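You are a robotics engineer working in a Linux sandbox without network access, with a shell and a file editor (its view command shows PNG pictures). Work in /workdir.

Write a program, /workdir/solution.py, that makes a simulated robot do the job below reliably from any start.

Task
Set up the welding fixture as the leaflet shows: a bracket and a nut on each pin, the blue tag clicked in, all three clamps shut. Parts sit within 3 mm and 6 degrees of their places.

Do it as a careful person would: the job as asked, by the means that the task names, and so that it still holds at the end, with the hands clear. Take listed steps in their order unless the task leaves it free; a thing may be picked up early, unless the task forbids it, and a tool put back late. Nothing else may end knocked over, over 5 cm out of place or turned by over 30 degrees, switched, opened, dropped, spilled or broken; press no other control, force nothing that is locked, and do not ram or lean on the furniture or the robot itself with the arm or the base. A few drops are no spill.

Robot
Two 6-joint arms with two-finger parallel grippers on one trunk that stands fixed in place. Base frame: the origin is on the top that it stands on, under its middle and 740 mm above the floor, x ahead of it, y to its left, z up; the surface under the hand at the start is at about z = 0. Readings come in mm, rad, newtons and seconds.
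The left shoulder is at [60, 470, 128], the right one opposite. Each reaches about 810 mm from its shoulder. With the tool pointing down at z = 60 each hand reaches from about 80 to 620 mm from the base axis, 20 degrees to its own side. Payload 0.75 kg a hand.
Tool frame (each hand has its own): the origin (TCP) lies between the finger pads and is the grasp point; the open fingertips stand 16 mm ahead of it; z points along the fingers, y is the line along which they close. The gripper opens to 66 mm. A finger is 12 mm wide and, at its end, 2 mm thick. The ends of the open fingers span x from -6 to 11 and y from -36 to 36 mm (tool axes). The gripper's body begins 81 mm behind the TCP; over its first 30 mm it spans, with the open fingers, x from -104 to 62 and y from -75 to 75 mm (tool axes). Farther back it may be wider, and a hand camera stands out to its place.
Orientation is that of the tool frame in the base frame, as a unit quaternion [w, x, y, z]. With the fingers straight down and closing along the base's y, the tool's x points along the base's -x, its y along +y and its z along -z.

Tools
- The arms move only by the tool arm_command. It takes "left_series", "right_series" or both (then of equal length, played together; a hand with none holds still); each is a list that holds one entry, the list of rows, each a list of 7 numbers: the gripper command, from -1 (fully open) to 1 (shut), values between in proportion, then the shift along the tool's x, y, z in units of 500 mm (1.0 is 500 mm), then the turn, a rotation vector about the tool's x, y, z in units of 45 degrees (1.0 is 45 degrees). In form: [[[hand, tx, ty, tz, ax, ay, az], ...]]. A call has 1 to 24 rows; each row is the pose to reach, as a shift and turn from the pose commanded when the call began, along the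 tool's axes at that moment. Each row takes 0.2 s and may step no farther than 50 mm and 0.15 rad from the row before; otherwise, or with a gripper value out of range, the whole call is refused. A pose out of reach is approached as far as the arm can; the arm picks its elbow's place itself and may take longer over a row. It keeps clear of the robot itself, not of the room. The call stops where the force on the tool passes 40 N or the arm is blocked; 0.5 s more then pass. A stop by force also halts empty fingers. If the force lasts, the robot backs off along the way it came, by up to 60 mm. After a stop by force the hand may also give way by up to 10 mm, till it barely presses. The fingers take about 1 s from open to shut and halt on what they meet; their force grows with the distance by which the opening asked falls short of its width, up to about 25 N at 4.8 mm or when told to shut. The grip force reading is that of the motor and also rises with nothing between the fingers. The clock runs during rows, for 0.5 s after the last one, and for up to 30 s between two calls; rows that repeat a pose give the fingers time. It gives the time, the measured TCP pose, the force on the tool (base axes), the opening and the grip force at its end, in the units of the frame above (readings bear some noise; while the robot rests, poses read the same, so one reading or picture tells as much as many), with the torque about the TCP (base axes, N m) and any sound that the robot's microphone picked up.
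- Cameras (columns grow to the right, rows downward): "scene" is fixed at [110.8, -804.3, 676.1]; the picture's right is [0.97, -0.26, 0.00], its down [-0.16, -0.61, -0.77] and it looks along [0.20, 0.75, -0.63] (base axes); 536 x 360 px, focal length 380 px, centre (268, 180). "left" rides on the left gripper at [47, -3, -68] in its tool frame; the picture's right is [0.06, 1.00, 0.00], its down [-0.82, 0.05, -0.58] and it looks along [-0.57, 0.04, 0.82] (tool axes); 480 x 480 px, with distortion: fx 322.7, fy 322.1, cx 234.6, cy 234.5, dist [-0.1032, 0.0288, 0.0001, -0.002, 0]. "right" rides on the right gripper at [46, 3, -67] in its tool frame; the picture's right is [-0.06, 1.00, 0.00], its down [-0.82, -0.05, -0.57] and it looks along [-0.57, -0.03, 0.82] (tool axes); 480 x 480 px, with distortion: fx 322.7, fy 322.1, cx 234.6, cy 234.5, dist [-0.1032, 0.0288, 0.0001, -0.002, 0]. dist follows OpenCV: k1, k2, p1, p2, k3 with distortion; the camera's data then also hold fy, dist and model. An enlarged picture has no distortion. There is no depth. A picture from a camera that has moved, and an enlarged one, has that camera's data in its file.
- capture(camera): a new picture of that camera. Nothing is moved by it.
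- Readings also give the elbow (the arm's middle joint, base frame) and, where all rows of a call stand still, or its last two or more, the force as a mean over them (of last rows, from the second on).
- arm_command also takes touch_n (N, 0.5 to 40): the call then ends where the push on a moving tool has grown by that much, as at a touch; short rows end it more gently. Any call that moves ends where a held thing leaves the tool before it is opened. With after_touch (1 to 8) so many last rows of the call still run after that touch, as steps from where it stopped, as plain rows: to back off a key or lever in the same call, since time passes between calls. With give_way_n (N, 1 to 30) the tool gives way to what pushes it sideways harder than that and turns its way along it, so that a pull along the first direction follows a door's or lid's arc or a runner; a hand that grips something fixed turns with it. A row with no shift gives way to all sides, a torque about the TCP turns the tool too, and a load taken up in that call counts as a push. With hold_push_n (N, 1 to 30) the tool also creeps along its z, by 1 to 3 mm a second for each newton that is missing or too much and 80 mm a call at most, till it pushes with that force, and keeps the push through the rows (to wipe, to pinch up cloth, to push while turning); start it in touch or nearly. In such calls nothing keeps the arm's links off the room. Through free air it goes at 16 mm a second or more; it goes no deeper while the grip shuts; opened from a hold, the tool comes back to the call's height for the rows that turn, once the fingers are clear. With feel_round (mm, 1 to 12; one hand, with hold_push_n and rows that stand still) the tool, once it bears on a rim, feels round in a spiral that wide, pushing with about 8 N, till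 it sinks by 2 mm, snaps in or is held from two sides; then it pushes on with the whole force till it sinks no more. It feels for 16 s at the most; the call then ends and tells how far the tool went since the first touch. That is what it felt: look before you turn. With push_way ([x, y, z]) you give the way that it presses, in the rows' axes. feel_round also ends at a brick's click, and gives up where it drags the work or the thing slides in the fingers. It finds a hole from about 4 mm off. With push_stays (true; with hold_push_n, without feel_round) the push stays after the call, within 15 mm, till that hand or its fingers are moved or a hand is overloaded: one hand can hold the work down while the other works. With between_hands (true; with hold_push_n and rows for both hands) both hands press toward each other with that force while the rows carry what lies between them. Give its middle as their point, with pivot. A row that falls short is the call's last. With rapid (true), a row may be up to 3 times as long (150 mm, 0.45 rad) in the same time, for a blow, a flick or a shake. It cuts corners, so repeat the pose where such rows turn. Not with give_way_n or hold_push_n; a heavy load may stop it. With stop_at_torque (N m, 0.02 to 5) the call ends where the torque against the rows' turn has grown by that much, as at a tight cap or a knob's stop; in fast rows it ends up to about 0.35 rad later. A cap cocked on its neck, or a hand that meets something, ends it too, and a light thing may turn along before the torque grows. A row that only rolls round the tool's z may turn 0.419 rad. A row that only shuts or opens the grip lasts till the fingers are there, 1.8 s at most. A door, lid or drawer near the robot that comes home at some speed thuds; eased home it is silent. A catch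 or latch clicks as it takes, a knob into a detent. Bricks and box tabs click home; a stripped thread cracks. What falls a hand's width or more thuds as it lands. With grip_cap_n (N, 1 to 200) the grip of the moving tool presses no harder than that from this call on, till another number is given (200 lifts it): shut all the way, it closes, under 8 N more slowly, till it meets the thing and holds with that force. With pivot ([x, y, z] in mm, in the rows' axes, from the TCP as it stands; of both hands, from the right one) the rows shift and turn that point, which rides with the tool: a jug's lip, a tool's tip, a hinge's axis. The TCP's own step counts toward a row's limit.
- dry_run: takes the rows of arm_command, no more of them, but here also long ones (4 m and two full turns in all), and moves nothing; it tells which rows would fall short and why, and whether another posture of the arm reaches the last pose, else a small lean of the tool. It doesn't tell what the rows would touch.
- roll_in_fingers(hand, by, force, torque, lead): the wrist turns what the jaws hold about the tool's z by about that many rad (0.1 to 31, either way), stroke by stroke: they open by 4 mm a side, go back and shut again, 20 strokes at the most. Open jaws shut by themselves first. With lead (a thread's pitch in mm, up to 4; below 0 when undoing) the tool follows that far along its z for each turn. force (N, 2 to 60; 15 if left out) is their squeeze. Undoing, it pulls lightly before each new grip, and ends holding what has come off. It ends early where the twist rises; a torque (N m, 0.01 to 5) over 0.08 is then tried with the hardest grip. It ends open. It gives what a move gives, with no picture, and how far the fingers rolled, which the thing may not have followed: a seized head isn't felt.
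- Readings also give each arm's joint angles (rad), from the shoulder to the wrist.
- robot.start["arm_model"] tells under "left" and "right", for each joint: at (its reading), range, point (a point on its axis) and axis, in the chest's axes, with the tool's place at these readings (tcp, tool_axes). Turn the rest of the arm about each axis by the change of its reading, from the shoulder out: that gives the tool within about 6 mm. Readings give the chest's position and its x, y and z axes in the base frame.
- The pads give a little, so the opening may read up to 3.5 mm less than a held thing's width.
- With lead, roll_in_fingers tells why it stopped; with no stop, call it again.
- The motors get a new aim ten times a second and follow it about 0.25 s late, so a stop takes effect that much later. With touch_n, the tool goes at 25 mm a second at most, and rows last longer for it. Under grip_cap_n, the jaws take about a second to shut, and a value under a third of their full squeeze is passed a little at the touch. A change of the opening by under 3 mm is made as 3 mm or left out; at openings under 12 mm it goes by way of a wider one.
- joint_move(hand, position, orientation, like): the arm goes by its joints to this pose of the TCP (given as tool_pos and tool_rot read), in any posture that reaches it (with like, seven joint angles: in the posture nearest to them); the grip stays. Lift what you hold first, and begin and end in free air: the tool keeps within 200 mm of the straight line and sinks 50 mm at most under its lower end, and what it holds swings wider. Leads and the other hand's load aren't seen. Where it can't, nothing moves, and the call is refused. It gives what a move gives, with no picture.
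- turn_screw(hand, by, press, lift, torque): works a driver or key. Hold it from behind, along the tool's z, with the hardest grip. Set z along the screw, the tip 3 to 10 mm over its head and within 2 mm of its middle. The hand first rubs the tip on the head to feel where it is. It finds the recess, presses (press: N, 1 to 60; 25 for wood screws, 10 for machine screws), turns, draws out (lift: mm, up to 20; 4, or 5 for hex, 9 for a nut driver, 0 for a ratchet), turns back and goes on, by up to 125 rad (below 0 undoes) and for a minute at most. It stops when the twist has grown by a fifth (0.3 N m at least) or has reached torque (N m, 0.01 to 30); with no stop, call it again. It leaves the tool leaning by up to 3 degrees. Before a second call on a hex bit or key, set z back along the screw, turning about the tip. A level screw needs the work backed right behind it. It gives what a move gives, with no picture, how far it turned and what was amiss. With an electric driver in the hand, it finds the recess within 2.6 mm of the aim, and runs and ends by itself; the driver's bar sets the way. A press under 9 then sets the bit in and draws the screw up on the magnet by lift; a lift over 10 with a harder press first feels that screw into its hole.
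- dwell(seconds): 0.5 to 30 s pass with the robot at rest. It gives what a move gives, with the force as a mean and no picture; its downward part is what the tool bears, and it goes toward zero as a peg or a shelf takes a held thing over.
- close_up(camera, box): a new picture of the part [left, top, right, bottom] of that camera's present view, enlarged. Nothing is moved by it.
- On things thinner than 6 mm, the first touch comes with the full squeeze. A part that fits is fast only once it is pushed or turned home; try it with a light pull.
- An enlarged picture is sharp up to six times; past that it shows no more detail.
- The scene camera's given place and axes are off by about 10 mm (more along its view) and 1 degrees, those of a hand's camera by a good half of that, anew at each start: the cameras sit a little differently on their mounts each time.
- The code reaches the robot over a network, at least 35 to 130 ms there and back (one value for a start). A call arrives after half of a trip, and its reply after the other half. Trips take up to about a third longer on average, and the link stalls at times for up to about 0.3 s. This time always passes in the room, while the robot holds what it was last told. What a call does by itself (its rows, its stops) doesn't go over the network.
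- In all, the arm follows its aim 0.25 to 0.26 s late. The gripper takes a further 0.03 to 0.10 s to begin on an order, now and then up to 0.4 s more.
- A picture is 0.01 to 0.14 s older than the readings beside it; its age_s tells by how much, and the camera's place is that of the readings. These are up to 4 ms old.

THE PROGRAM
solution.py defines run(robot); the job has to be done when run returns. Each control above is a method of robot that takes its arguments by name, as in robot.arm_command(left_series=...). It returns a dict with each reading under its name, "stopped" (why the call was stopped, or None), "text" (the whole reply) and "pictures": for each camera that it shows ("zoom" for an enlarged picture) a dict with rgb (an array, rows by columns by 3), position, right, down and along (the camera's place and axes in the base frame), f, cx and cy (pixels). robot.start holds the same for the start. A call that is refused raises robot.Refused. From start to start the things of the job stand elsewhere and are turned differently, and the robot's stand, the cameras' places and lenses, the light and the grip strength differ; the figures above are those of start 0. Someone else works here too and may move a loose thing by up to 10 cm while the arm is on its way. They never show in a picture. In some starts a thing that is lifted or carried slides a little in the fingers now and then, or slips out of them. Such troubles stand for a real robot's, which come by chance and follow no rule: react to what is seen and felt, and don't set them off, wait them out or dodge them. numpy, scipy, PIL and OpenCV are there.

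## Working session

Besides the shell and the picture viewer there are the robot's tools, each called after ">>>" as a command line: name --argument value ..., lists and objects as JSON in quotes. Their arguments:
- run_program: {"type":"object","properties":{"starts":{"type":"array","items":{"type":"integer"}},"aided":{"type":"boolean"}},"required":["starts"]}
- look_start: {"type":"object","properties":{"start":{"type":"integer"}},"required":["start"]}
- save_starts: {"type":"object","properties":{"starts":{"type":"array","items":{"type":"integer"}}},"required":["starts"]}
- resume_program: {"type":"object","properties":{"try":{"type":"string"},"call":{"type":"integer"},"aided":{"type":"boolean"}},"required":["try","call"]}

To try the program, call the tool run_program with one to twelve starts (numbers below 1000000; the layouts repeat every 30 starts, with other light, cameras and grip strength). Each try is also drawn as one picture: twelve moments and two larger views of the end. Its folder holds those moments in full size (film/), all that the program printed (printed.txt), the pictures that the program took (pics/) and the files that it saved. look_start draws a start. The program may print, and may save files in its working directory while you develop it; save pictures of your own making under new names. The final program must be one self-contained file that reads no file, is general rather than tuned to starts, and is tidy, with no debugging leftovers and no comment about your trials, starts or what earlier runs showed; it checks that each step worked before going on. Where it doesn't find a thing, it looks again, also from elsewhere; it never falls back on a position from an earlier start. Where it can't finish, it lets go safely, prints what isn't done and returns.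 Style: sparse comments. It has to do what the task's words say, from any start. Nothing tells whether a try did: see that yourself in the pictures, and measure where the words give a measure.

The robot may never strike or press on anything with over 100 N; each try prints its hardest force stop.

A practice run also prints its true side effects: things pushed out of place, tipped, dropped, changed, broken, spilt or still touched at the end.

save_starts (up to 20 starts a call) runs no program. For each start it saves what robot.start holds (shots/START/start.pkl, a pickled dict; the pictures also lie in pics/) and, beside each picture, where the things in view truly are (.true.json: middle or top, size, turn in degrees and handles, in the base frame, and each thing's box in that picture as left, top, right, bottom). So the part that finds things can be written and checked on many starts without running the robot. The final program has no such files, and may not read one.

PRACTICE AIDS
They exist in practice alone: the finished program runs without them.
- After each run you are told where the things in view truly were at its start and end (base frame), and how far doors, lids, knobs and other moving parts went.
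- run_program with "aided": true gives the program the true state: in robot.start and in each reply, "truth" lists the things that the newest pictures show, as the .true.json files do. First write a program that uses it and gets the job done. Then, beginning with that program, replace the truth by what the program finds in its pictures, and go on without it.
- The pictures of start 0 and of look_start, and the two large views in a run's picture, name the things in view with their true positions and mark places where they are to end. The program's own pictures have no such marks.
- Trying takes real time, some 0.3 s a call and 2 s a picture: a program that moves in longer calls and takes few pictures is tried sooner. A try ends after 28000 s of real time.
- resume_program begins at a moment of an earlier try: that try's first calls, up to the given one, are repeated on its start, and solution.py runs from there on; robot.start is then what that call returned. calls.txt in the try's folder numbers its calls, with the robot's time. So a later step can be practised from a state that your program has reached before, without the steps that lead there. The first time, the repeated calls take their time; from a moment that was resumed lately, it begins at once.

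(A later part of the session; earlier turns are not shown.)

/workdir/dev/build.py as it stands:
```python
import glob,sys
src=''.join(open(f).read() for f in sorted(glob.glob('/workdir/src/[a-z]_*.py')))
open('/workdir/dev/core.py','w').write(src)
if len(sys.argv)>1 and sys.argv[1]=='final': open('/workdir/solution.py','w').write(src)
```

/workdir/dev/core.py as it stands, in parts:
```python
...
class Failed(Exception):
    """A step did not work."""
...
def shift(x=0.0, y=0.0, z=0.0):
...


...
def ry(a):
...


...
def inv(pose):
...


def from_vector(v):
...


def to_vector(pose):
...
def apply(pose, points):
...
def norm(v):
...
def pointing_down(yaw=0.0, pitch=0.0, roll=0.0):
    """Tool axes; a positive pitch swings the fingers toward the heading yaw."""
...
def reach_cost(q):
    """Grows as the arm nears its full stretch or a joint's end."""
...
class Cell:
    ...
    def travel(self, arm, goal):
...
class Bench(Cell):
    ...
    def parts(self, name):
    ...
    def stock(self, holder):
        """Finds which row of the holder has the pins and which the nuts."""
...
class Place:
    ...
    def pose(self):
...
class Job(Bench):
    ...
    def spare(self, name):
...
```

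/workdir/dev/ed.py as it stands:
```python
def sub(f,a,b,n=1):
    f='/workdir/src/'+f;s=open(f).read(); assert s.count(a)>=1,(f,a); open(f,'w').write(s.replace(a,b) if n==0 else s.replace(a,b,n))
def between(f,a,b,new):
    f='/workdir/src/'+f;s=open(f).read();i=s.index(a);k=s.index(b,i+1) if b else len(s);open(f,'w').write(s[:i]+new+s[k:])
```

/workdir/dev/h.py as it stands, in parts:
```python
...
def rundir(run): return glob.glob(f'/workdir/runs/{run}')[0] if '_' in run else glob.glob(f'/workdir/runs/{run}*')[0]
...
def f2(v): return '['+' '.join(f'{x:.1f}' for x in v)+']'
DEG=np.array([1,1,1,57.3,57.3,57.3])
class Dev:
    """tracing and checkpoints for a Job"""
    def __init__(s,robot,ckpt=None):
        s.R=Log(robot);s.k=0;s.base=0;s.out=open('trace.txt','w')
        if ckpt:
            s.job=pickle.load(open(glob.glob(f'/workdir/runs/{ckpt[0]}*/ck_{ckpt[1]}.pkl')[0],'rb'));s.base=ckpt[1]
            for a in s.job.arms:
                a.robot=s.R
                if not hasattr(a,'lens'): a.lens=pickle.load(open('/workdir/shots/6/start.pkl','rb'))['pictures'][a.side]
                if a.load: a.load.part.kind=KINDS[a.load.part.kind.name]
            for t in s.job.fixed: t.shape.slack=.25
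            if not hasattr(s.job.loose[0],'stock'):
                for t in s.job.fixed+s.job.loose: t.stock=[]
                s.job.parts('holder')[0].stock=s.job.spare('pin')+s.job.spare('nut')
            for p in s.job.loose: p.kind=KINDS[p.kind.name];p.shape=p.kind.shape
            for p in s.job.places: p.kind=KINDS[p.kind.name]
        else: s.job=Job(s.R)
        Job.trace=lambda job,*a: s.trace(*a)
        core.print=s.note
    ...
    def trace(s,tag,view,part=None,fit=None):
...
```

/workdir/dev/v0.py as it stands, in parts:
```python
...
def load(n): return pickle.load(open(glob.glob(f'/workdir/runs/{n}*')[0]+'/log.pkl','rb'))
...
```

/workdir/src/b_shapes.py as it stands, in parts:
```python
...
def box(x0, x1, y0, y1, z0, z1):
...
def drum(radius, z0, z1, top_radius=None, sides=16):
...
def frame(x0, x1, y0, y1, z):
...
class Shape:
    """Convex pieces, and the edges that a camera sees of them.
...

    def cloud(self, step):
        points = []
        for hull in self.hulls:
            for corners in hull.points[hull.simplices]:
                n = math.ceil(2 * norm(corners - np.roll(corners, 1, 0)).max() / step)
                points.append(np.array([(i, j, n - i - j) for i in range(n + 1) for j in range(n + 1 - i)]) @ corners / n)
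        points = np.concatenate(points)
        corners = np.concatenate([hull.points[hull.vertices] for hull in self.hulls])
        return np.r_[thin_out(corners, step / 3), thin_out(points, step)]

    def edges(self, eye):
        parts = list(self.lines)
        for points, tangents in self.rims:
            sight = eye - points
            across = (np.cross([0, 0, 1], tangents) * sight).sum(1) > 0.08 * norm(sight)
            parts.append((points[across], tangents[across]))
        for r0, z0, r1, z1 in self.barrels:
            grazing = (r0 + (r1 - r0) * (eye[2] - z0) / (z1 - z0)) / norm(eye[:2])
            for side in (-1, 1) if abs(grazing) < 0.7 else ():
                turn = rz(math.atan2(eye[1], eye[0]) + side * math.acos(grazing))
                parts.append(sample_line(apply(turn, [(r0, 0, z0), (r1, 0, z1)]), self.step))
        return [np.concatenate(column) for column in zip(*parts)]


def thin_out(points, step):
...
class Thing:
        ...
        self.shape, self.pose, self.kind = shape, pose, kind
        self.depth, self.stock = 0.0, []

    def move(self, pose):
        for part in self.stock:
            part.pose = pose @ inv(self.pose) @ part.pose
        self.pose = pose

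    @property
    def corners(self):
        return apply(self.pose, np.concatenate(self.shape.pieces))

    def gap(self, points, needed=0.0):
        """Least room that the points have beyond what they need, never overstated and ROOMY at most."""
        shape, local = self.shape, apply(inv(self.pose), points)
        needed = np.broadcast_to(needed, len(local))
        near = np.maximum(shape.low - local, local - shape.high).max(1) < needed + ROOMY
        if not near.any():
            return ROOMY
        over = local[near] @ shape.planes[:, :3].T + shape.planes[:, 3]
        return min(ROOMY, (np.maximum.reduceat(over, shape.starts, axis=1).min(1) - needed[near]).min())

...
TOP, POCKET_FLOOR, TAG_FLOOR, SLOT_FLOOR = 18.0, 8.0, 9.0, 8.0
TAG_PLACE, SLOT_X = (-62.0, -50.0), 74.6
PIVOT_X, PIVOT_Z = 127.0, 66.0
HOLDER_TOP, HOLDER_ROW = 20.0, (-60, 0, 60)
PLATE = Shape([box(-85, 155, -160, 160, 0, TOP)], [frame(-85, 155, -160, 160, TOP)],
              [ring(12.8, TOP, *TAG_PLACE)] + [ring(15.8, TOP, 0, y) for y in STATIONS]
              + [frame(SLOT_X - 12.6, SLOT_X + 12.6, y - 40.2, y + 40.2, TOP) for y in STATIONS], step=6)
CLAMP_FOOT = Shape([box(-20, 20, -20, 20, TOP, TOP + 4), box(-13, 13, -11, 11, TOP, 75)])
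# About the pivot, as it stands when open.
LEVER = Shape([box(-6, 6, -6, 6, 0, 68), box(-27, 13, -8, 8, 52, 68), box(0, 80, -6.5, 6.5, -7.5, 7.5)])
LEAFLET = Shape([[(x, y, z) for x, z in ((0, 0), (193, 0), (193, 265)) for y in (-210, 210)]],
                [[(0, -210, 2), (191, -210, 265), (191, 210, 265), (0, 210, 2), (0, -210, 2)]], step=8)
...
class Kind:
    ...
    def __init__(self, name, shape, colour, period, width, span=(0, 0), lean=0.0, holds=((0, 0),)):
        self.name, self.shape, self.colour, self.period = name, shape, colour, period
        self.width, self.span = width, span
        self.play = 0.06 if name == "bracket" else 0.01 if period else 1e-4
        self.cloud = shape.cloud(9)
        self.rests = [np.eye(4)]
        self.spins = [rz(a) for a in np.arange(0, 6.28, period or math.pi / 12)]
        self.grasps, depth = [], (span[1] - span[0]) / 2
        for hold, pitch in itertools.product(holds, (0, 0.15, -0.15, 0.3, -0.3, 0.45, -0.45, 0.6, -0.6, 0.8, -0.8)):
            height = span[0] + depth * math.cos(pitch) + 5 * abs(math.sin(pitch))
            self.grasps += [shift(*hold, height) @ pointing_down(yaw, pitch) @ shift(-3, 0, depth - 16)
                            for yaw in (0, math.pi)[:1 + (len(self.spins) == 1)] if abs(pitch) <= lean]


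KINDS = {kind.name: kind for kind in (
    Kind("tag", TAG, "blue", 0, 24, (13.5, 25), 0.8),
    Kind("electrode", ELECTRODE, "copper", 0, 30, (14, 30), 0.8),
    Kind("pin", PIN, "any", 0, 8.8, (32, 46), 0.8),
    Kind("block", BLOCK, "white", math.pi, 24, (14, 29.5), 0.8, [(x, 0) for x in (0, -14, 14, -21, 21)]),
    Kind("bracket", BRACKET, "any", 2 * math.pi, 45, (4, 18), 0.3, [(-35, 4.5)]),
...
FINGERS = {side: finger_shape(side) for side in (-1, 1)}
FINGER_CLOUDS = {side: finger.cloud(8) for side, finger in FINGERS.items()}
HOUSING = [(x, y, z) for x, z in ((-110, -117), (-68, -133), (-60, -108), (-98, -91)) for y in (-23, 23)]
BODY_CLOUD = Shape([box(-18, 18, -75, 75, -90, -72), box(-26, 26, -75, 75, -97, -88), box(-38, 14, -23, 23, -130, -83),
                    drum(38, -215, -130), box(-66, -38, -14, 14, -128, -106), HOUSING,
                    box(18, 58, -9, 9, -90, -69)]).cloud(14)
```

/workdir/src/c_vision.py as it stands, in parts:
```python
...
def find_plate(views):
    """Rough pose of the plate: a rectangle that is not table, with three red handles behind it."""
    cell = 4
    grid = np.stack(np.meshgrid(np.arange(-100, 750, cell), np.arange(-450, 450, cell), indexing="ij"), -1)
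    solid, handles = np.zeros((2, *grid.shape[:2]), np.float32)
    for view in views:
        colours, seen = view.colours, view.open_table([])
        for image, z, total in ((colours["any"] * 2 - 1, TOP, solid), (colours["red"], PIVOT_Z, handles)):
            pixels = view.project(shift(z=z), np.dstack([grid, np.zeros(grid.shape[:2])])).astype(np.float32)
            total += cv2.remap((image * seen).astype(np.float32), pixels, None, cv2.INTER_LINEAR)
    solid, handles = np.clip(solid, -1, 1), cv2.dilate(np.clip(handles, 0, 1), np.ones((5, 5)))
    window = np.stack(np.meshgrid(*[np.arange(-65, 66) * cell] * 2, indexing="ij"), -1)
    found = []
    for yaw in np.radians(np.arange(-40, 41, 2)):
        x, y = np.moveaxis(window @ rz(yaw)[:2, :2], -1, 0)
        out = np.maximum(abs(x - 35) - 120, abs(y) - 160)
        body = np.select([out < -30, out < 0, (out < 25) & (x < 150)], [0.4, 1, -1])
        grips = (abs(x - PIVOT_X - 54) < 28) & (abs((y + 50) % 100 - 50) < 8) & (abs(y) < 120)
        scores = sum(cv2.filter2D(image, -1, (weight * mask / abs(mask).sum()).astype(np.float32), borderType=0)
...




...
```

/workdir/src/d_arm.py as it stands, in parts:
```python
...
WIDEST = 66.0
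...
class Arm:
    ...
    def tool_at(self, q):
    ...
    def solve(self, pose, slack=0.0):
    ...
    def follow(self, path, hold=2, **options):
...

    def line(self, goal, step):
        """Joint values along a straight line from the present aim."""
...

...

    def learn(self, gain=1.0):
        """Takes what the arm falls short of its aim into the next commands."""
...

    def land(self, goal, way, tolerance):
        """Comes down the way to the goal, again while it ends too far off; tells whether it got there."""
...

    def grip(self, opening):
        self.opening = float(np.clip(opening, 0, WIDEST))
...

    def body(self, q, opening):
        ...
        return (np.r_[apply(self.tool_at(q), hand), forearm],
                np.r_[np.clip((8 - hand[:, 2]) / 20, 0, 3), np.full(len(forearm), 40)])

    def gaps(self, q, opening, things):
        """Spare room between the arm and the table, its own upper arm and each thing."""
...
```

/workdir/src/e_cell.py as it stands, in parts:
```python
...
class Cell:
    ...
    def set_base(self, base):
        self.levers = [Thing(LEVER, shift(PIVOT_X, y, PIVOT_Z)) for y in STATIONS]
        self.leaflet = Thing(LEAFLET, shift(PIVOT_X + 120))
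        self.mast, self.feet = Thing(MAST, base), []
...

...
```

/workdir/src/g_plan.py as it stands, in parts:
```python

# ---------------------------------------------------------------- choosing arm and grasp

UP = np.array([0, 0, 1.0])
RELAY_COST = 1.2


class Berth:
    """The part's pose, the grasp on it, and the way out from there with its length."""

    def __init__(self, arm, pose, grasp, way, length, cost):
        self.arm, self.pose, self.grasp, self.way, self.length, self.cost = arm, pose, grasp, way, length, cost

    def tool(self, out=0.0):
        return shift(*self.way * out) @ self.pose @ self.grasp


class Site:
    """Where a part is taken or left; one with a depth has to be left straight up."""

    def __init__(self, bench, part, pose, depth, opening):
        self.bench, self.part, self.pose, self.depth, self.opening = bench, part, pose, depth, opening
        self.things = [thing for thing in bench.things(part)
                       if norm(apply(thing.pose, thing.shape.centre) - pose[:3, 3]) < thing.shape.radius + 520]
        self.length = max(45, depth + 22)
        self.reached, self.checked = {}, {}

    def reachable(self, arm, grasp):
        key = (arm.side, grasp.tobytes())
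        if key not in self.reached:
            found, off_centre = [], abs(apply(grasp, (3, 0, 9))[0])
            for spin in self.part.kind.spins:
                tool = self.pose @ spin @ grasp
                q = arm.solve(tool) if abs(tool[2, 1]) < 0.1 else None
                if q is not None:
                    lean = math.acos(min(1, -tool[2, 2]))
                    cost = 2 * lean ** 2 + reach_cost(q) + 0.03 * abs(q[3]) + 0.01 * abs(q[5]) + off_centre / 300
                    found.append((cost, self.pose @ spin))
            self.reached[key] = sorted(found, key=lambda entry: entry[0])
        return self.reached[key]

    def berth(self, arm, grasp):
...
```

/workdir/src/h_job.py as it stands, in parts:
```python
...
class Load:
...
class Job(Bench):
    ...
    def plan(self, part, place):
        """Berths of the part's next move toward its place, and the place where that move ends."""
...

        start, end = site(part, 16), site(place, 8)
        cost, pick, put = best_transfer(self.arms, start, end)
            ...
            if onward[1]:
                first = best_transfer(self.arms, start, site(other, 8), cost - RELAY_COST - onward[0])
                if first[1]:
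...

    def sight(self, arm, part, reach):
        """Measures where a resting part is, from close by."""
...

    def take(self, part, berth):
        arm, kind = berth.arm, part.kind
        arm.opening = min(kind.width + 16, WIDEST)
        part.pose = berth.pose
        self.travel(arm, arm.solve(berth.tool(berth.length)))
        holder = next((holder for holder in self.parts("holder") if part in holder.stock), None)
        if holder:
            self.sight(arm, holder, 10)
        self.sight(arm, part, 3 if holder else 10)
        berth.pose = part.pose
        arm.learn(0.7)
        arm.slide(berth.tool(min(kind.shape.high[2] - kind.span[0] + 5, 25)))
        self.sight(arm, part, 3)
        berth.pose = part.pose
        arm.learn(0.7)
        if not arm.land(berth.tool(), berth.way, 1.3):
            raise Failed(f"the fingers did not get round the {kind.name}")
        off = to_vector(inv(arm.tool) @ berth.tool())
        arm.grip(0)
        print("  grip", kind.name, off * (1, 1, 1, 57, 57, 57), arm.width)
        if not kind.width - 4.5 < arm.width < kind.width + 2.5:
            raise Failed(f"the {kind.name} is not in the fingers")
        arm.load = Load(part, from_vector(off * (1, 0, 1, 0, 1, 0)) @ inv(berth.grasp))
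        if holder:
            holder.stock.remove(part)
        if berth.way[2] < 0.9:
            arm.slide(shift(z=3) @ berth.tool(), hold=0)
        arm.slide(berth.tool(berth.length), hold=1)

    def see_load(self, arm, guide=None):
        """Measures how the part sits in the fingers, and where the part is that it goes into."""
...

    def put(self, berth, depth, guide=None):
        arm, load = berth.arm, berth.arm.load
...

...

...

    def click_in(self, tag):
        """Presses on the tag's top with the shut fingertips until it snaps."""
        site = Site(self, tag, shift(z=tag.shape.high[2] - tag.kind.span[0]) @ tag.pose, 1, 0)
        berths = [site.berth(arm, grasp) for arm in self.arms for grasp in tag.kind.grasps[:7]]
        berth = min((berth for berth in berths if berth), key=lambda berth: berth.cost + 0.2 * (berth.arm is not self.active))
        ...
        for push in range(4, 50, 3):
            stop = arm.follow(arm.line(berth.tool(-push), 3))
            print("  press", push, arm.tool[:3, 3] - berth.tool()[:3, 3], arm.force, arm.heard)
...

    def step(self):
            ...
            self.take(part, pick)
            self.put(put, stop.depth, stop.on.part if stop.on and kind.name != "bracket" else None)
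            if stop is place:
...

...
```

>>> resume_program --try "023_start6" --call 287

```text
start 6: the program ran to its end; ended at 588 s after 5 calls; force stops 0; side effects: fix clamp2 is still touched; picture: runs/025_start6/film.png
truly, at the start (base frame, mm): copper electrode middle [417.0, -314.0, 15.0], turned -112.0 degrees; white rest block middle [517.0, -199.0, 21.0], turned -20.0 degrees; bracket blank middle [185.0, 345.0, 17.0], turned 12.0 degrees; weld nut middle [193.0, -165.0, 24.0], turned -98.0 degrees; copper electrode middle [277.0, -473.0, 15.0], turned -159.0 degrees; black locating pin middle [248.0, -209.0, 31.0], turned -98.0 degrees; white rest block middle [47.0, -173.0, 21.0], turned -82.0 degrees; bracket blank middle [388.0, 481.0, 17.0], turned -135.0 degrees; weld nut middle [253.0, -173.0, 24.0], turned -98.0 degrees; copper electrode middle [324.0, -351.0, 15.0], turned 28.0 degrees; black locating pin middle [307.0, -217.0, 31.0], turned -98.0 degrees; white rest block middle [405.0, -220.0, 21.0], turned 117.0 degrees; bracket blank middle [444.0, 205.0, 17.0], turned 84.0 degrees; weld nut middle [312.0, -182.0, 24.0], turned -98.0 degrees; blue data tag middle [407.0, -150.0, 13.0], turned 83.0 degrees; middle red clamp middle [404.0, 50.0, 79.0], turned to 90.0 degrees (shut 0.0, open 90.0)
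truly, at the end (base frame, mm): black locating pin middle [245.0, 150.0, 35.0], turned -135.0 degrees; white rest block middle [320.0, 50.0, 29.0], turned 91.0 degrees; bracket blank middle [185.0, 345.0, 17.0], turned 12.0 degrees; weld nut middle [192.0, -168.0, 24.0], turned -98.0 degrees; copper electrode middle [244.0, 150.0, 23.0], turned 153.0 degrees; black locating pin middle [244.0, 50.0, 35.0], turned -75.0 degrees; white rest block middle [320.0, 149.0, 29.0], turned 90.0 degrees; bracket blank middle [388.0, 481.0, 17.0], turned -135.0 degrees; weld nut middle [251.0, -176.0, 24.0], turned -98.0 degrees; copper electrode middle [244.0, 50.0, 23.0], turned 74.0 degrees; white rest block middle [405.0, -220.0, 21.0], turned 117.0 degrees; bracket blank middle [444.0, 205.0, 17.0], turned 84.0 degrees; blue data tag middle [183.0, 0.0, 21.0], turned 82.0 degrees; middle red clamp middle [404.0, 50.0, 79.0], turned to 90.0 degrees (shut 0.0, open 90.0); right red clamp middle [404.0, -50.0, 79.0], turned to 89.7 degrees (shut 0.0, open 90.0); left red clamp middle [404.0, 150.0, 79.0], turned to 90.0 degrees (shut 0.0, open 90.0)
truly, parts that move: middle red clamp turns from 0 (shut) to 90 (open) degrees: 90 at the start, 90 to 90 on the way, 90 at the end; left red clamp turns from 0 (shut) to 90 (open) degrees: 90 at the start, 90 to 90 on the way, 90 at the end; right red clamp turns from 0 (shut) to 90 (open) degrees: 90 at the start, 89.7 to 90 on the way, 89.7 at the end
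[ 74.56 -21.31  50.06] [  8.42  16.02 -27.49]
0 -0.3
[ 74.76 -23.82  47.23] [  5.74  10.23 -23.12]
[ 73.62 -24.6   46.44] [  8.82  13.61 -20.56]
[ 73.52 -24.6   46.44] [ 10.74  15.61 -18.57]
```

View /workdir/runs/025_start6/side.jpg

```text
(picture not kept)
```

```bash
cd /workdir/dev; python3 - <<'E'
from ed import *
sub('b_shapes.py','PIVOT_X, PIVOT_Z = 127.0, 66.0','PIVOT_X, PIVOT_Z = 132.0, 66.0')
between('b_shapes.py','CLAMP_FOOT = ','LEAFLET = ','''CLAMP_FOOT = Shape([box(-17, 17, -22, 22, TOP, TOP + 3), box(-12, 12, -11, 11, TOP, 74)])
# About the pivot, as it stands when open: arm, pad, bolt and handle.
LEVER = Shape([box(-5, 5, -5, 5, 0, 67), apply(shift(z=58) @ ry(math.pi / 2), drum(7, -24.5, -15.5)),
               box(-16, 11, -3, 3, 55, 61), box(0, 25, -4, 4, -4, 4), box(25, 77, -6.5, 6.5, -6.5, 6.5)],
              [frame(26, 76, -6, 6, 6), frame(26, 76, -6, 6, -6)], slack=0.8)
''')
between('b_shapes.py','    def cloud(self','    def edges(self','''    def cloud(self, step):
        """Points on the surface, closer together along its sharp edges."""
        faces, creases = [], []
        for hull in self.hulls:
            for corners, normal, neighbours in zip(hull.points[hull.simplices], hull.equations[:, :3], hull.neighbors):
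                n = math.ceil(2 * norm(corners - np.roll(corners, 1, 0)).max() / step)
                mix = np.array([(i, j, n - i - j) for i in range(n + 1) for j in range(n + 1 - i)])
                sharp = ((mix == 0) & (hull.equations[neighbours, :3] @ normal < 0.8)).any(1)
                faces.append(mix @ corners / n)
                creases.append(faces[-1][sharp])
        corners = np.concatenate([hull.points[hull.vertices] for hull in self.hulls])
        return np.r_[thin_out(corners, step / 4), thin_out(np.concatenate(creases), step / 2), thin_out(np.concatenate(faces), step)]

''')
sub('b_shapes.py','''BODY_CLOUD = Shape([box(-18, 18, -75, 75, -90, -72), box(-26, 26, -75, 75, -97, -88), box''','''BACK_PLATE = box(-19, 19, -75, 75, -98, -90) + box(-31, 31, -24, 24, -98, -90)
BODY_CLOUD = Shape([box(-18, 18, -75, 75, -90, -72), BACK_PLATE, box''')
sub('b_shapes.py','.cloud(14)','.cloud(16)')
sub('b_shapes.py','finger.cloud(8)','finger.cloud(11)')
sub('b_shapes.py','shape.cloud(9)','shape.cloud(12)')
sub('c_vision.py','(abs(x - PIVOT_X - 54) < 28)','(abs(x - PIVOT_X - 50) < 28)')
sub('e_cell.py','shift(PIVOT_X + 120)','shift(PIVOT_X + 115)')
s=open('h.py').read()
s=s.replace('''            for t in s.job.fixed: t.shape.slack=.25
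''','''            refresh(s.job)
''').replace('class Dev:','''def refresh(j):
    for p in j.loose: p.kind=KINDS[p.kind.name];p.shape=p.kind.shape
    for p in j.places: p.kind=KINDS[p.kind.name]
    j.plate.shape=PLATE
    for t in j.levers: t.shape=LEVER;t.pose[0,3]=PIVOT_X
    for t in j.fixed[-3:]: t.shape=CLAMP_FOOT;t.pose[0,3]=PIVOT_X
    for t in j.fixed: t.shape.slack=getattr(t.shape,'slack',.25)
    return j
def ck(run,n): return refresh(pickle.load(open(rundir(run)+f'/ck_{n}.pkl','rb')))
class Dev:''')
open('h.py','w').write(s)
E
python3 build.py; cat > q1.py <<'E'
from h import *
print(len(BODY_CLOUD),len(FINGER_CLOUDS[1]),[len(k.cloud) for k in KINDS.values()])
j=ck('021',265)
place=[p for p in j.places if p.kind.name=='block'][1];part=j.spare('block')[0]
things=j.levers+j.fixed[-3:]+[t for t in j.loose if t is not part]
op=30
hand=np.concatenate([BODY_CLOUD]+[c+(0,s*op/2,0) for s,c in FINGER_CLOUDS.items()])
ps=(-.6,-.52,-.45,-.38,-.3,-.22,.22,.3,.38,.45,.52,.6)
print('      ',' '.join('%8.2f'%p for p in ps))
for top in(17,45):
 for low in(14,19):
  for off in(0,5,10,15):
    row=[]
    for pitch in ps:
        depth=(29.5-low)/2;height=low+depth*math.cos(pitch)+5*abs(math.sin(pitch))
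        tool=place.pose@shift(-off*np.sign(pitch),0,height)@pointing_down(0,pitch)@shift(-3,0,depth-16)
        g=np.min([[t.gap(apply(shift(z=o)@tool,hand)) for t in things] for o in np.linspace(0,top,7)],0)
        row.append('%5.1f %-2d'%(g.min(),g.argmin()))
    print(top,low,'%2d'%off,' '.join(row))
E
python3 q1.py
```

```text
810 246 [98, 102, 79, 216, 613, 44, 426]
          -0.60    -0.52    -0.45    -0.38    -0.30    -0.22     0.22     0.30     0.38     0.45     0.52     0.60
17 14  0   2.6 2    6.4 2    4.1 1   -0.3 1   -3.1 1   -3.5 1   -2.6 1   -3.5 1   -1.9 1    0.9 1    5.2 1    5.3 0 
17 14  5   2.1 2    6.0 2    8.5 1    3.9 1   -0.9 1   -3.5 1   -3.5 1   -1.9 1    0.7 1    5.2 1    8.1 4    5.1 0 
17 14 10   0.2 2    2.2 2    7.6 2    8.5 1    3.2 1   -1.1 1   -1.9 1    0.1 1    5.4 1    8.1 4    7.5 0    2.0 0 
17 14 15  -1.6 2   -1.1 2    2.7 2    8.6 2    8.1 1    2.9 1   -0.2 1    4.8 1    8.1 4    8.1 0    2.6 0   -1.7 0 
17 19  0   4.5 2    6.9 1    2.7 1   -1.8 1   -2.5 1   -3.5 1   -2.6 1   -3.5 1   -1.9 1   -1.2 1    2.8 1    6.0 0 
17 19  5   1.4 2    5.9 2    6.9 1    2.9 1   -1.9 1   -3.5 1   -3.5 1   -1.9 1   -1.0 1    2.8 1    6.5 1    5.0 0 
17 19 10  -3.3 2    1.6 2    6.6 2    7.0 1    2.2 1   -1.9 1   -1.9 1   -0.8 1    3.0 1    6.8 1    6.2 0    1.1 0 
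17 19 15  -3.3 2   -2.4 2    1.7 2    7.8 2    6.9 1    1.7 1   -0.8 1    2.9 1    7.3 1    7.1 0    1.3 0   -2.2 0 
45 14  0   1.2 1   -1.8 1   -3.5 1   -3.5 1   -2.6 1   -2.8 1   -2.6 1   -3.6 1   -4.4 1   -3.5 1   -3.5 1   -2.3 1 
45 14  5   1.6 2    2.2 1   -0.4 1   -3.2 1   -3.5 1   -3.3 1   -4.4 1   -4.4 1   -3.5 1   -3.5 1   -1.4 1    2.2 1 
45 14 10  -2.2 2    2.5 2    3.9 1    1.1 1   -2.6 1   -3.3 1   -4.0 1   -3.5 1   -3.1 1    0.4 1    3.5 1    1.9 0 
45 14 15  -3.3 2   -1.1 2    3.4 2    5.6 1    1.7 1   -2.5 1   -3.5 1   -2.5 1    1.8 1    5.3 1    2.7 0   -0.7 0 
45 19  0   0.9 1   -2.2 1   -2.8 1   -3.5 1   -2.3 1   -3.5 1   -2.6 1   -3.9 1   -4.4 1   -3.5 1   -3.2 1   -1.8 1 
45 19  5   1.6 2    2.1 1   -0.8 1   -2.6 1   -3.5 1   -3.5 1   -4.0 1   -3.8 1   -3.5 1   -2.8 1   -0.7 1    2.5 1 
45 19 10  -2.8 2    1.6 2    4.1 1    1.0 1   -2.4 1   -3.5 1   -2.7 1   -3.2 1   -1.9 1    1.1 1    4.0 1    1.1 0 
45 19 15  -3.3 2   -1.4 2    1.8 2    5.9 1    2.4 1   -2.0 1   -3.5 1   -2.0 1    2.7 1    6.0 1    1.5 0   -2.2 0 
```

```bash
cd /workdir/dev; python3 - <<'E'
from ed import *
sub('b_shapes.py','for x in (0, -14, 14, -21, 21)','for x in (0, -6, 6, -12, 12)')
sub('b_shapes.py','(0, 0.15, -0.15, 0.3, -0.3, 0.45, -0.45, 0.6, -0.6, 0.8, -0.8)','(0, 0.15, -0.15, 0.3, -0.3, 0.42, -0.42, 0.5, -0.5, 0.62, -0.62, 0.8, -0.8)')
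sub('d_arm.py','np.clip((8 - hand[:, 2]) / 20, 0, 3)','np.clip((8 - hand[:, 2]) / 20, 0, 4)')
between('d_arm.py','    def line(self','    def learn(self','''    def line(self, goals, step):
        """Joint values along straight lines from the present aim through the goals."""
        path = []
        for start, goal in zip([self.tool_at(self.aim), *goals], goals):
            move = to_vector(inv(start) @ goal)
            count = max(1, math.ceil(max(norm(move[:3]) / step, norm(move[3:]) / 0.06)))
            path += [self.solve(start @ from_vector(move * (i + 1) / count), slack=0.12) for i in range(count)]
        if any(q is None for q in path):
            raise Failed("a pose is out of reach")
        return path

    def slide(self, *goals, step=8.0, hold=2):
        stop = self.follow(self.line(goals, step), hold)
        if stop:
            raise Failed(stop)

''')
between('d_arm.py','    def land(self','    def grip(self','''    def land(self, near, goal, tolerance):
        """Comes to the goal from a pose near it, again while it ends too far off; tells whether it got there."""
        for attempt in range(4):
            if attempt:
                self.learn(0.6)
            self.slide(near, *[near] * bool(attempt), goal, step=5, hold=3)
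            miss = norm(self.tool[:3, 3] - goal[:3, 3])
            if miss < tolerance or miss > 7:
                break
        return miss < 2 * tolerance

''')
open('/workdir/src/g_plan.py','w').write('''

# ---------------------------------------------------------------- choosing arm and grasp

UP = np.array([0, 0, 1.0])
RELAY_COST = 1.2


class Berth:
    """A part's pose, the grasp on it, and the way out from there: up by rise, then on along way, length in all."""

    def __init__(self, arm, pose, grasp, rise, way, length, cost):
        self.arm, self.pose, self.grasp = arm, pose, grasp
        self.rise, self.way, self.length, self.cost = rise, way, length, cost

    def tool(self, out=0.0, aside=(0, 0)):
        return shift(*aside, min(out, self.rise)) @ shift(*self.way * max(0, out - self.rise)) @ self.pose @ self.grasp

    def leave(self):
        self.arm.slide(self.tool(self.rise), self.tool(self.length), hold=1)


class Site:
    """Where a part is taken or left, and the ways to hold it there."""

    def __init__(self, bench, part, pose, depth, opening):
        self.part, self.pose, self.opening = part, pose, opening
        self.things = [thing for thing in bench.things(part)
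                       if norm(apply(thing.pose, thing.shape.centre) - pose[:3, 3]) < thing.shape.radius + 520]
        self.rise = depth + 7 if depth else 3
        self.reached, self.checked = {}, {}

    def reachable(self, arm, grasp):
        key = (arm.side, grasp.tobytes())
        if key not in self.reached:
            found, off_centre = [], abs(apply(grasp, (3, 0, 9))[0])
            for spin in self.part.kind.spins:
                tool = self.pose @ spin @ grasp
                q = arm.solve(tool) if abs(tool[2, 1]) < 0.1 else None
                if q is not None:
                    lean = math.acos(min(1, -tool[2, 2]))
                    cost = 2 * lean ** 2 + reach_cost(q) + 0.03 * abs(q[3]) + 0.01 * abs(q[5]) + off_centre / 100
                    found.append((cost, self.pose @ spin))
            self.reached[key] = sorted(found, key=lambda entry: entry[0])
        return self.reached[key]

    def berth(self, arm, grasp):
        key = (arm.side, grasp.tobytes())
        if key not in self.checked:
            best = None
            for cost, pose in self.reachable(arm, grasp):
                back = -(pose @ grasp)[:3, 2]
                for extra, way in enumerate([UP, back, back + (-0.5, 0, 0), back * (3, 3, 1)]):
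                    if best and cost + 0.04 * extra >= best.cost:
                        break
                    berth = Berth(arm, pose, grasp, self.rise, way / norm(way), 0, cost + 0.04 * extra)
                    berth.cost += self.clear(berth)
                    if berth.cost < (best.cost if best else math.inf):
                        best = berth
                    if berth.length < self.rise:
                        break
            self.checked[key] = best
        return self.checked[key]

    def clear(self, berth):
        """Follows the way out until the hand is well clear, which sets its length; returns what its tightness costs."""
        arm, tightness = berth.arm, 0.0
        for out in [*np.linspace(0, self.rise, 2 + self.rise // 12), *np.arange(self.rise + 11, 125, 11)]:
            q = arm.solve(berth.tool(out))
            if q is None:
                break
            room = arm.gaps(q, self.opening, self.things)[1:].min()
            if out > self.rise:
                points = apply(berth.tool(out) @ inv(berth.grasp), self.part.kind.cloud)
                room = min([room] + [thing.gap(points) + 3 for thing in self.things])
            if room < 0.5:
                break
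            berth.length, tightness = out, max(tightness, 0.6 * max(0, 1 - room / 6) ** 2)
            if out >= max(45, self.rise + 15) and room > 13:
                return tightness + reach_cost(q) / 2
        return math.inf


def best_transfer(arms, start, end, limit=math.inf):
    """The cheapest pair of berths with one arm and one grasp, and its cost."""
    options = []
    for arm, grasp in itertools.product(arms, start.part.kind.grasps):
        if start.reachable(arm, grasp) and end.reachable(arm, grasp):
            options.append((start.reachable(arm, grasp)[0][0] + end.reachable(arm, grasp)[0][0], arm, grasp))
    best = (limit, None, None)
    for least, arm, grasp in sorted(options, key=lambda option: option[0]):
        if least < best[0] and end.berth(arm, grasp) and start.berth(arm, grasp):
            berths = start.berth(arm, grasp), end.berth(arm, grasp)
            best = min(best, (berths[0].cost + berths[1].cost, *berths), key=lambda option: option[0])
    return best
'''.replace('2 + self.rise // 12','2 + int(self.rise / 12)'))
between('h_job.py','    def take(self','    def see_load','''    def take(self, part, berth):
        arm, kind = berth.arm, part.kind
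        arm.opening = min(kind.width + 16, WIDEST)
        part.pose = berth.pose
        self.travel(arm, arm.solve(berth.tool(berth.length)))
        holder = next((holder for holder in self.parts("holder") if part in holder.stock), None)
        if holder:
            self.sight(arm, holder, 10)
        self.sight(arm, part, 3 if holder else 10)
        berth.pose = part.pose
        arm.learn(0.7)
        above = min(kind.shape.high[2] - kind.span[0] + 5, 25)
        arm.slide(berth.tool(max(above, berth.rise)), berth.tool(above))
        self.sight(arm, part, 3)
        berth.pose = part.pose
        arm.learn(0.7)
        if not arm.land(berth.tool(min(7, above)), berth.tool(), 1.3):
            raise Failed(f"the fingers did not get round the {kind.name}")
        off = to_vector(inv(arm.tool) @ berth.tool())
        arm.grip(0)
        print("  grip", kind.name, off * (1, 1, 1, 57, 57, 57), arm.width)
        if not kind.width - 4.5 < arm.width < kind.width + 2.5:
            raise Failed(f"the {kind.name} is not in the fingers")
        arm.load = Load(part, from_vector(off * (1, 0, 1, 0, 1, 0)) @ inv(berth.grasp))
        if holder:
            holder.stock.remove(part)
        berth.leave()

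''')
between('h_job.py','    def put(self','    def click_in','''    def put(self, berth, place):
        """Brings the held part over the place, finds the way in, sets it down and lets go."""
        arm, part, depth = berth.arm, berth.arm.load.part, place.depth
        guide = place.on.part if place.on and part.kind.name != "bracket" else None
        self.travel(arm, arm.solve(berth.tool(berth.length)))
        self.see_load(arm)
        site = Site(self, part, berth.pose, depth, part.kind.width + 6)
        berth.grasp = inv(arm.load.seat)
        if site.clear(berth) == math.inf:
            berth = site.berth(arm, berth.grasp)
            if not berth:
                raise Failed(f"the {part.kind.name} has slid too far in the fingers")
            self.travel(arm, arm.solve(berth.tool(berth.length)))
        arm.learn(0.7)
        for turn in range(5):
            arm.slide(berth.tool(depth + 7))
            if guide or turn:
                self.see_load(arm, guide)
                berth.grasp = inv(arm.load.seat)
                if site.clear(berth) == math.inf:
                    raise Failed(f"the {part.kind.name} has slid too far in the fingers")
            if guide:
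                berth.pose = shift(*(guide.pose - berth.pose)[:2, 3]) @ berth.pose
            print("  over", berth.reached)
            if abs(berth.reached[2] - depth - 7) < 5:
                arm.learn(0.5)
            self.trace("over", berth)
            if not depth or self.enter(berth, depth, 0.6 + 0.3 * turn):
                break
        else:
            raise Failed(f"the {part.kind.name} does not go in")
        aside = berth.reached[:2] * bool(depth)
        for push in (4, 8):
            arm.slide(berth.tool(-push, aside), step=4)
            print("  down", berth.reached, arm.force)
            if berth.reached[2] < 1.5:
                break
        if berth.reached[2] > max(3, depth / 2):
            raise Failed(f"the {part.kind.name} does not go down")
        part.pose, part.depth, arm.load = berth.pose, depth, None
        berth.pose = shift(*aside) @ berth.pose
        arm.grip(part.kind.width + 6)
        berth.leave()
        arm.grip(part.kind.width + 20)
        self.sight(arm, part, 3)

    def enter(self, berth, depth, spread):
        """Taps round the opening, each time where it most likely is; tells whether the part went in."""
        arm, holes = berth.arm, self.chance.normal(size=(300, 2)) * spread
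        odds, aim, trim = np.ones(len(holes)), np.zeros(2), np.zeros(2)

        def sinks(by, aside):
            arm.slide(berth.tool(depth - by, aside), step=3.5)
            if berth.reached[2] > depth + 1.5 or depth - by / 2 < berth.reached[2] < depth - 1.5:
                arm.slide(berth.tool(depth - by - 4, aside), step=3.5)
            print("  press", by, aside, berth.reached - (0, 0, depth), arm.force)
            return berth.reached[2] < depth - by * 0.6

        for attempt in range(4):
            if attempt:
                arm.slide(berth.tool(depth + 7, aim + trim), hold=1)
            if sinks(5, aim + trim) and (depth < 15 or sinks(12, berth.reached[:2])):
                return True
            trim += 0.5 * (aim - berth.reached[:2])
            odds *= np.where(norm(holes - berth.reached[:2]) < 0.6, 0.2, 1)
            aim = holes[((norm(holes[:, None] - holes) < 0.9) @ odds).argmax()]
        return False

''')
sub('g_plan.py','''    def leave(self):''','''    @property
    def reached(self):
        """Where the held part is, counted from its pose."""
        return (self.arm.tool @ inv(self.grasp) - self.pose)[:3, 3]

    def leave(self):''')
sub('h_job.py','self.put(put, stop.depth, stop.on.part if stop.on and kind.name != "bracket" else None)','self.put(put, stop)')
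sub('h_job.py','arm.line(berth.tool(-push), 3)','arm.line([berth.tool(-push)], 3)')
sub('h_job.py','end = site(part, 16), site(place, 8)','end = site(part, 16), site(place, 6)')
sub('h_job.py','site(other, 8)','site(other, 6)')
sub('h_job.py','tag.kind.grasps[:7]','tag.kind.grasps[:7]')
E
python3 build.py; cat > q3.py <<'E'
from h import *
j=ck('021',265)
for t in j.fixed+j.loose: t.stock=[]
for name in('block','bracket','nut'):
  for part in j.spare(name):
    for place in j.places:
        if place.kind.name==name and not place.part:
            t=time.time()
            try:
                pick,put,stop,cost=j.plan(part,place)
                print(name,f2(part.pose[:3,3]),place.pose[1,3],pick.arm.side,stop is place,round(cost,2),'pitch %.0f'%math.degrees(math.asin(pick.grasp[2,0]*-1)),'off %.0f'%apply(pick.grasp,(3,0,9))[0],f2(pick.way),pick.length,f2(put.way),put.length,'%.1fs'%(time.time()-t))
            except Failed as e: print(name,place.pose[1,3],e,time.time()-t)
E
python3 q3.py
```

```text
block [160.2 -269.7 -0.1] -100.0 right True 0.99 pitch -24 off 6 [0.0 0.0 1.0] 69 [-0.0 -0.4 0.9] 61.0 0.7s
block [160.2 -269.7 -0.1] 0.0 right True 0.99 pitch -24 off 6 [0.0 0.0 1.0] 69 [-0.0 -0.4 0.9] 61.0 0.5s
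block [272.2 -249.0 -0.1] -100.0 right True 1.0 pitch -24 off 6 [0.0 0.0 1.0] 47 [-0.0 -0.4 0.9] 61.0 0.8s
block [272.2 -249.0 -0.1] 0.0 right True 1.0 pitch -24 off 6 [0.0 0.0 1.0] 47 [-0.0 -0.4 0.9] 61.0 0.5s
bracket -100.85710718935536 no hand can bring the bracket to its place 4.06118106842041
bracket -1.6328395666123594 no hand can bring the bracket to its place 3.721167802810669
bracket 98.98587538008601 no hand can bring the bracket to its place 3.363959312438965
bracket [133.4 420.4 0.3] -100.85710718935536 left True 0.9 pitch -9 off -35 [0.0 0.0 1.0] 47 [0.0 0.0 1.0] 52 0.3s
bracket [133.4 420.4 0.3] -1.6328395666123594 left True 0.72 pitch -0 off -35 [0.0 0.0 1.0] 47 [0.0 0.0 1.0] 52 0.0s
bracket [133.4 420.4 0.3] 98.98587538008601 left True 0.72 pitch -0 off -35 [0.0 0.0 1.0] 47 [0.0 0.0 1.0] 52 0.0s
bracket [-46.0 298.1 0.2] -100.85710718935536 left True 0.88 pitch -9 off -35 [0.0 0.0 1.0] 47 [0.0 0.0 1.0] 52 0.3s
bracket [-46.0 298.1 0.2] -1.6328395666123594 left True 0.73 pitch -0 off -35 [0.0 0.0 1.0] 91 [0.0 0.0 1.0] 52 0.1s
bracket [-46.0 298.1 0.2] 98.98587538008601 left True 0.73 pitch -0 off -35 [0.0 0.0 1.0] 91 [0.0 0.0 1.0] 52 0.1s
nut [-51.9 -215.5 19.9] -100.85710718935536 right True 0.38 pitch -0 off 0 [0.0 0.0 1.0] 46.12161502677749 [0.0 0.0 1.0] 50 1.6s
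nut [-51.9 -215.5 19.9] -1.6328395666123594 right True 0.39 pitch -0 off 0 [0.0 0.0 1.0] 46.12161502677749 [0.0 0.0 1.0] 50 1.5s
nut [-51.9 -215.5 19.9] 98.98587538008601 right True 1.19 pitch 24 off -2 [0.0 0.0 1.0] 46.12161502677749 [-0.2 -0.4 0.9] 50 1.3s
nut [7.6 -223.6 19.9] -100.85710718935536 right True 0.38 pitch -0 off 0 [0.0 0.0 1.0] 46.111040396416485 [0.0 0.0 1.0] 50 1.6s
nut [7.6 -223.6 19.9] -1.6328395666123594 right True 0.39 pitch -0 off 0 [0.0 0.0 1.0] 46.111040396416485 [0.0 0.0 1.0] 50 1.6s
nut [7.6 -223.6 19.9] 98.98587538008601 right True 1.19 pitch 24 off -2 [0.0 0.0 1.0] 46.111040396416485 [-0.2 -0.4 0.9] 50 0.7s
nut [67.0 -231.7 19.9] -100.85710718935536 right True 0.38 pitch -0 off 0 [0.0 0.0 1.0] 46.10046576605548 [0.0 0.0 1.0] 50 1.6s
nut [67.0 -231.7 19.9] -1.6328395666123594 right True 0.38 pitch -0 off 0 [0.0 0.0 1.0] 46.10046576605548 [0.0 0.0 1.0] 50 1.6s
nut [67.0 -231.7 19.9] 98.98587538008601 right True 1.19 pitch 24 off -2 [0.0 0.0 1.0] 46.10046576605548 [-0.2 -0.4 0.9] 50 0.7s
```

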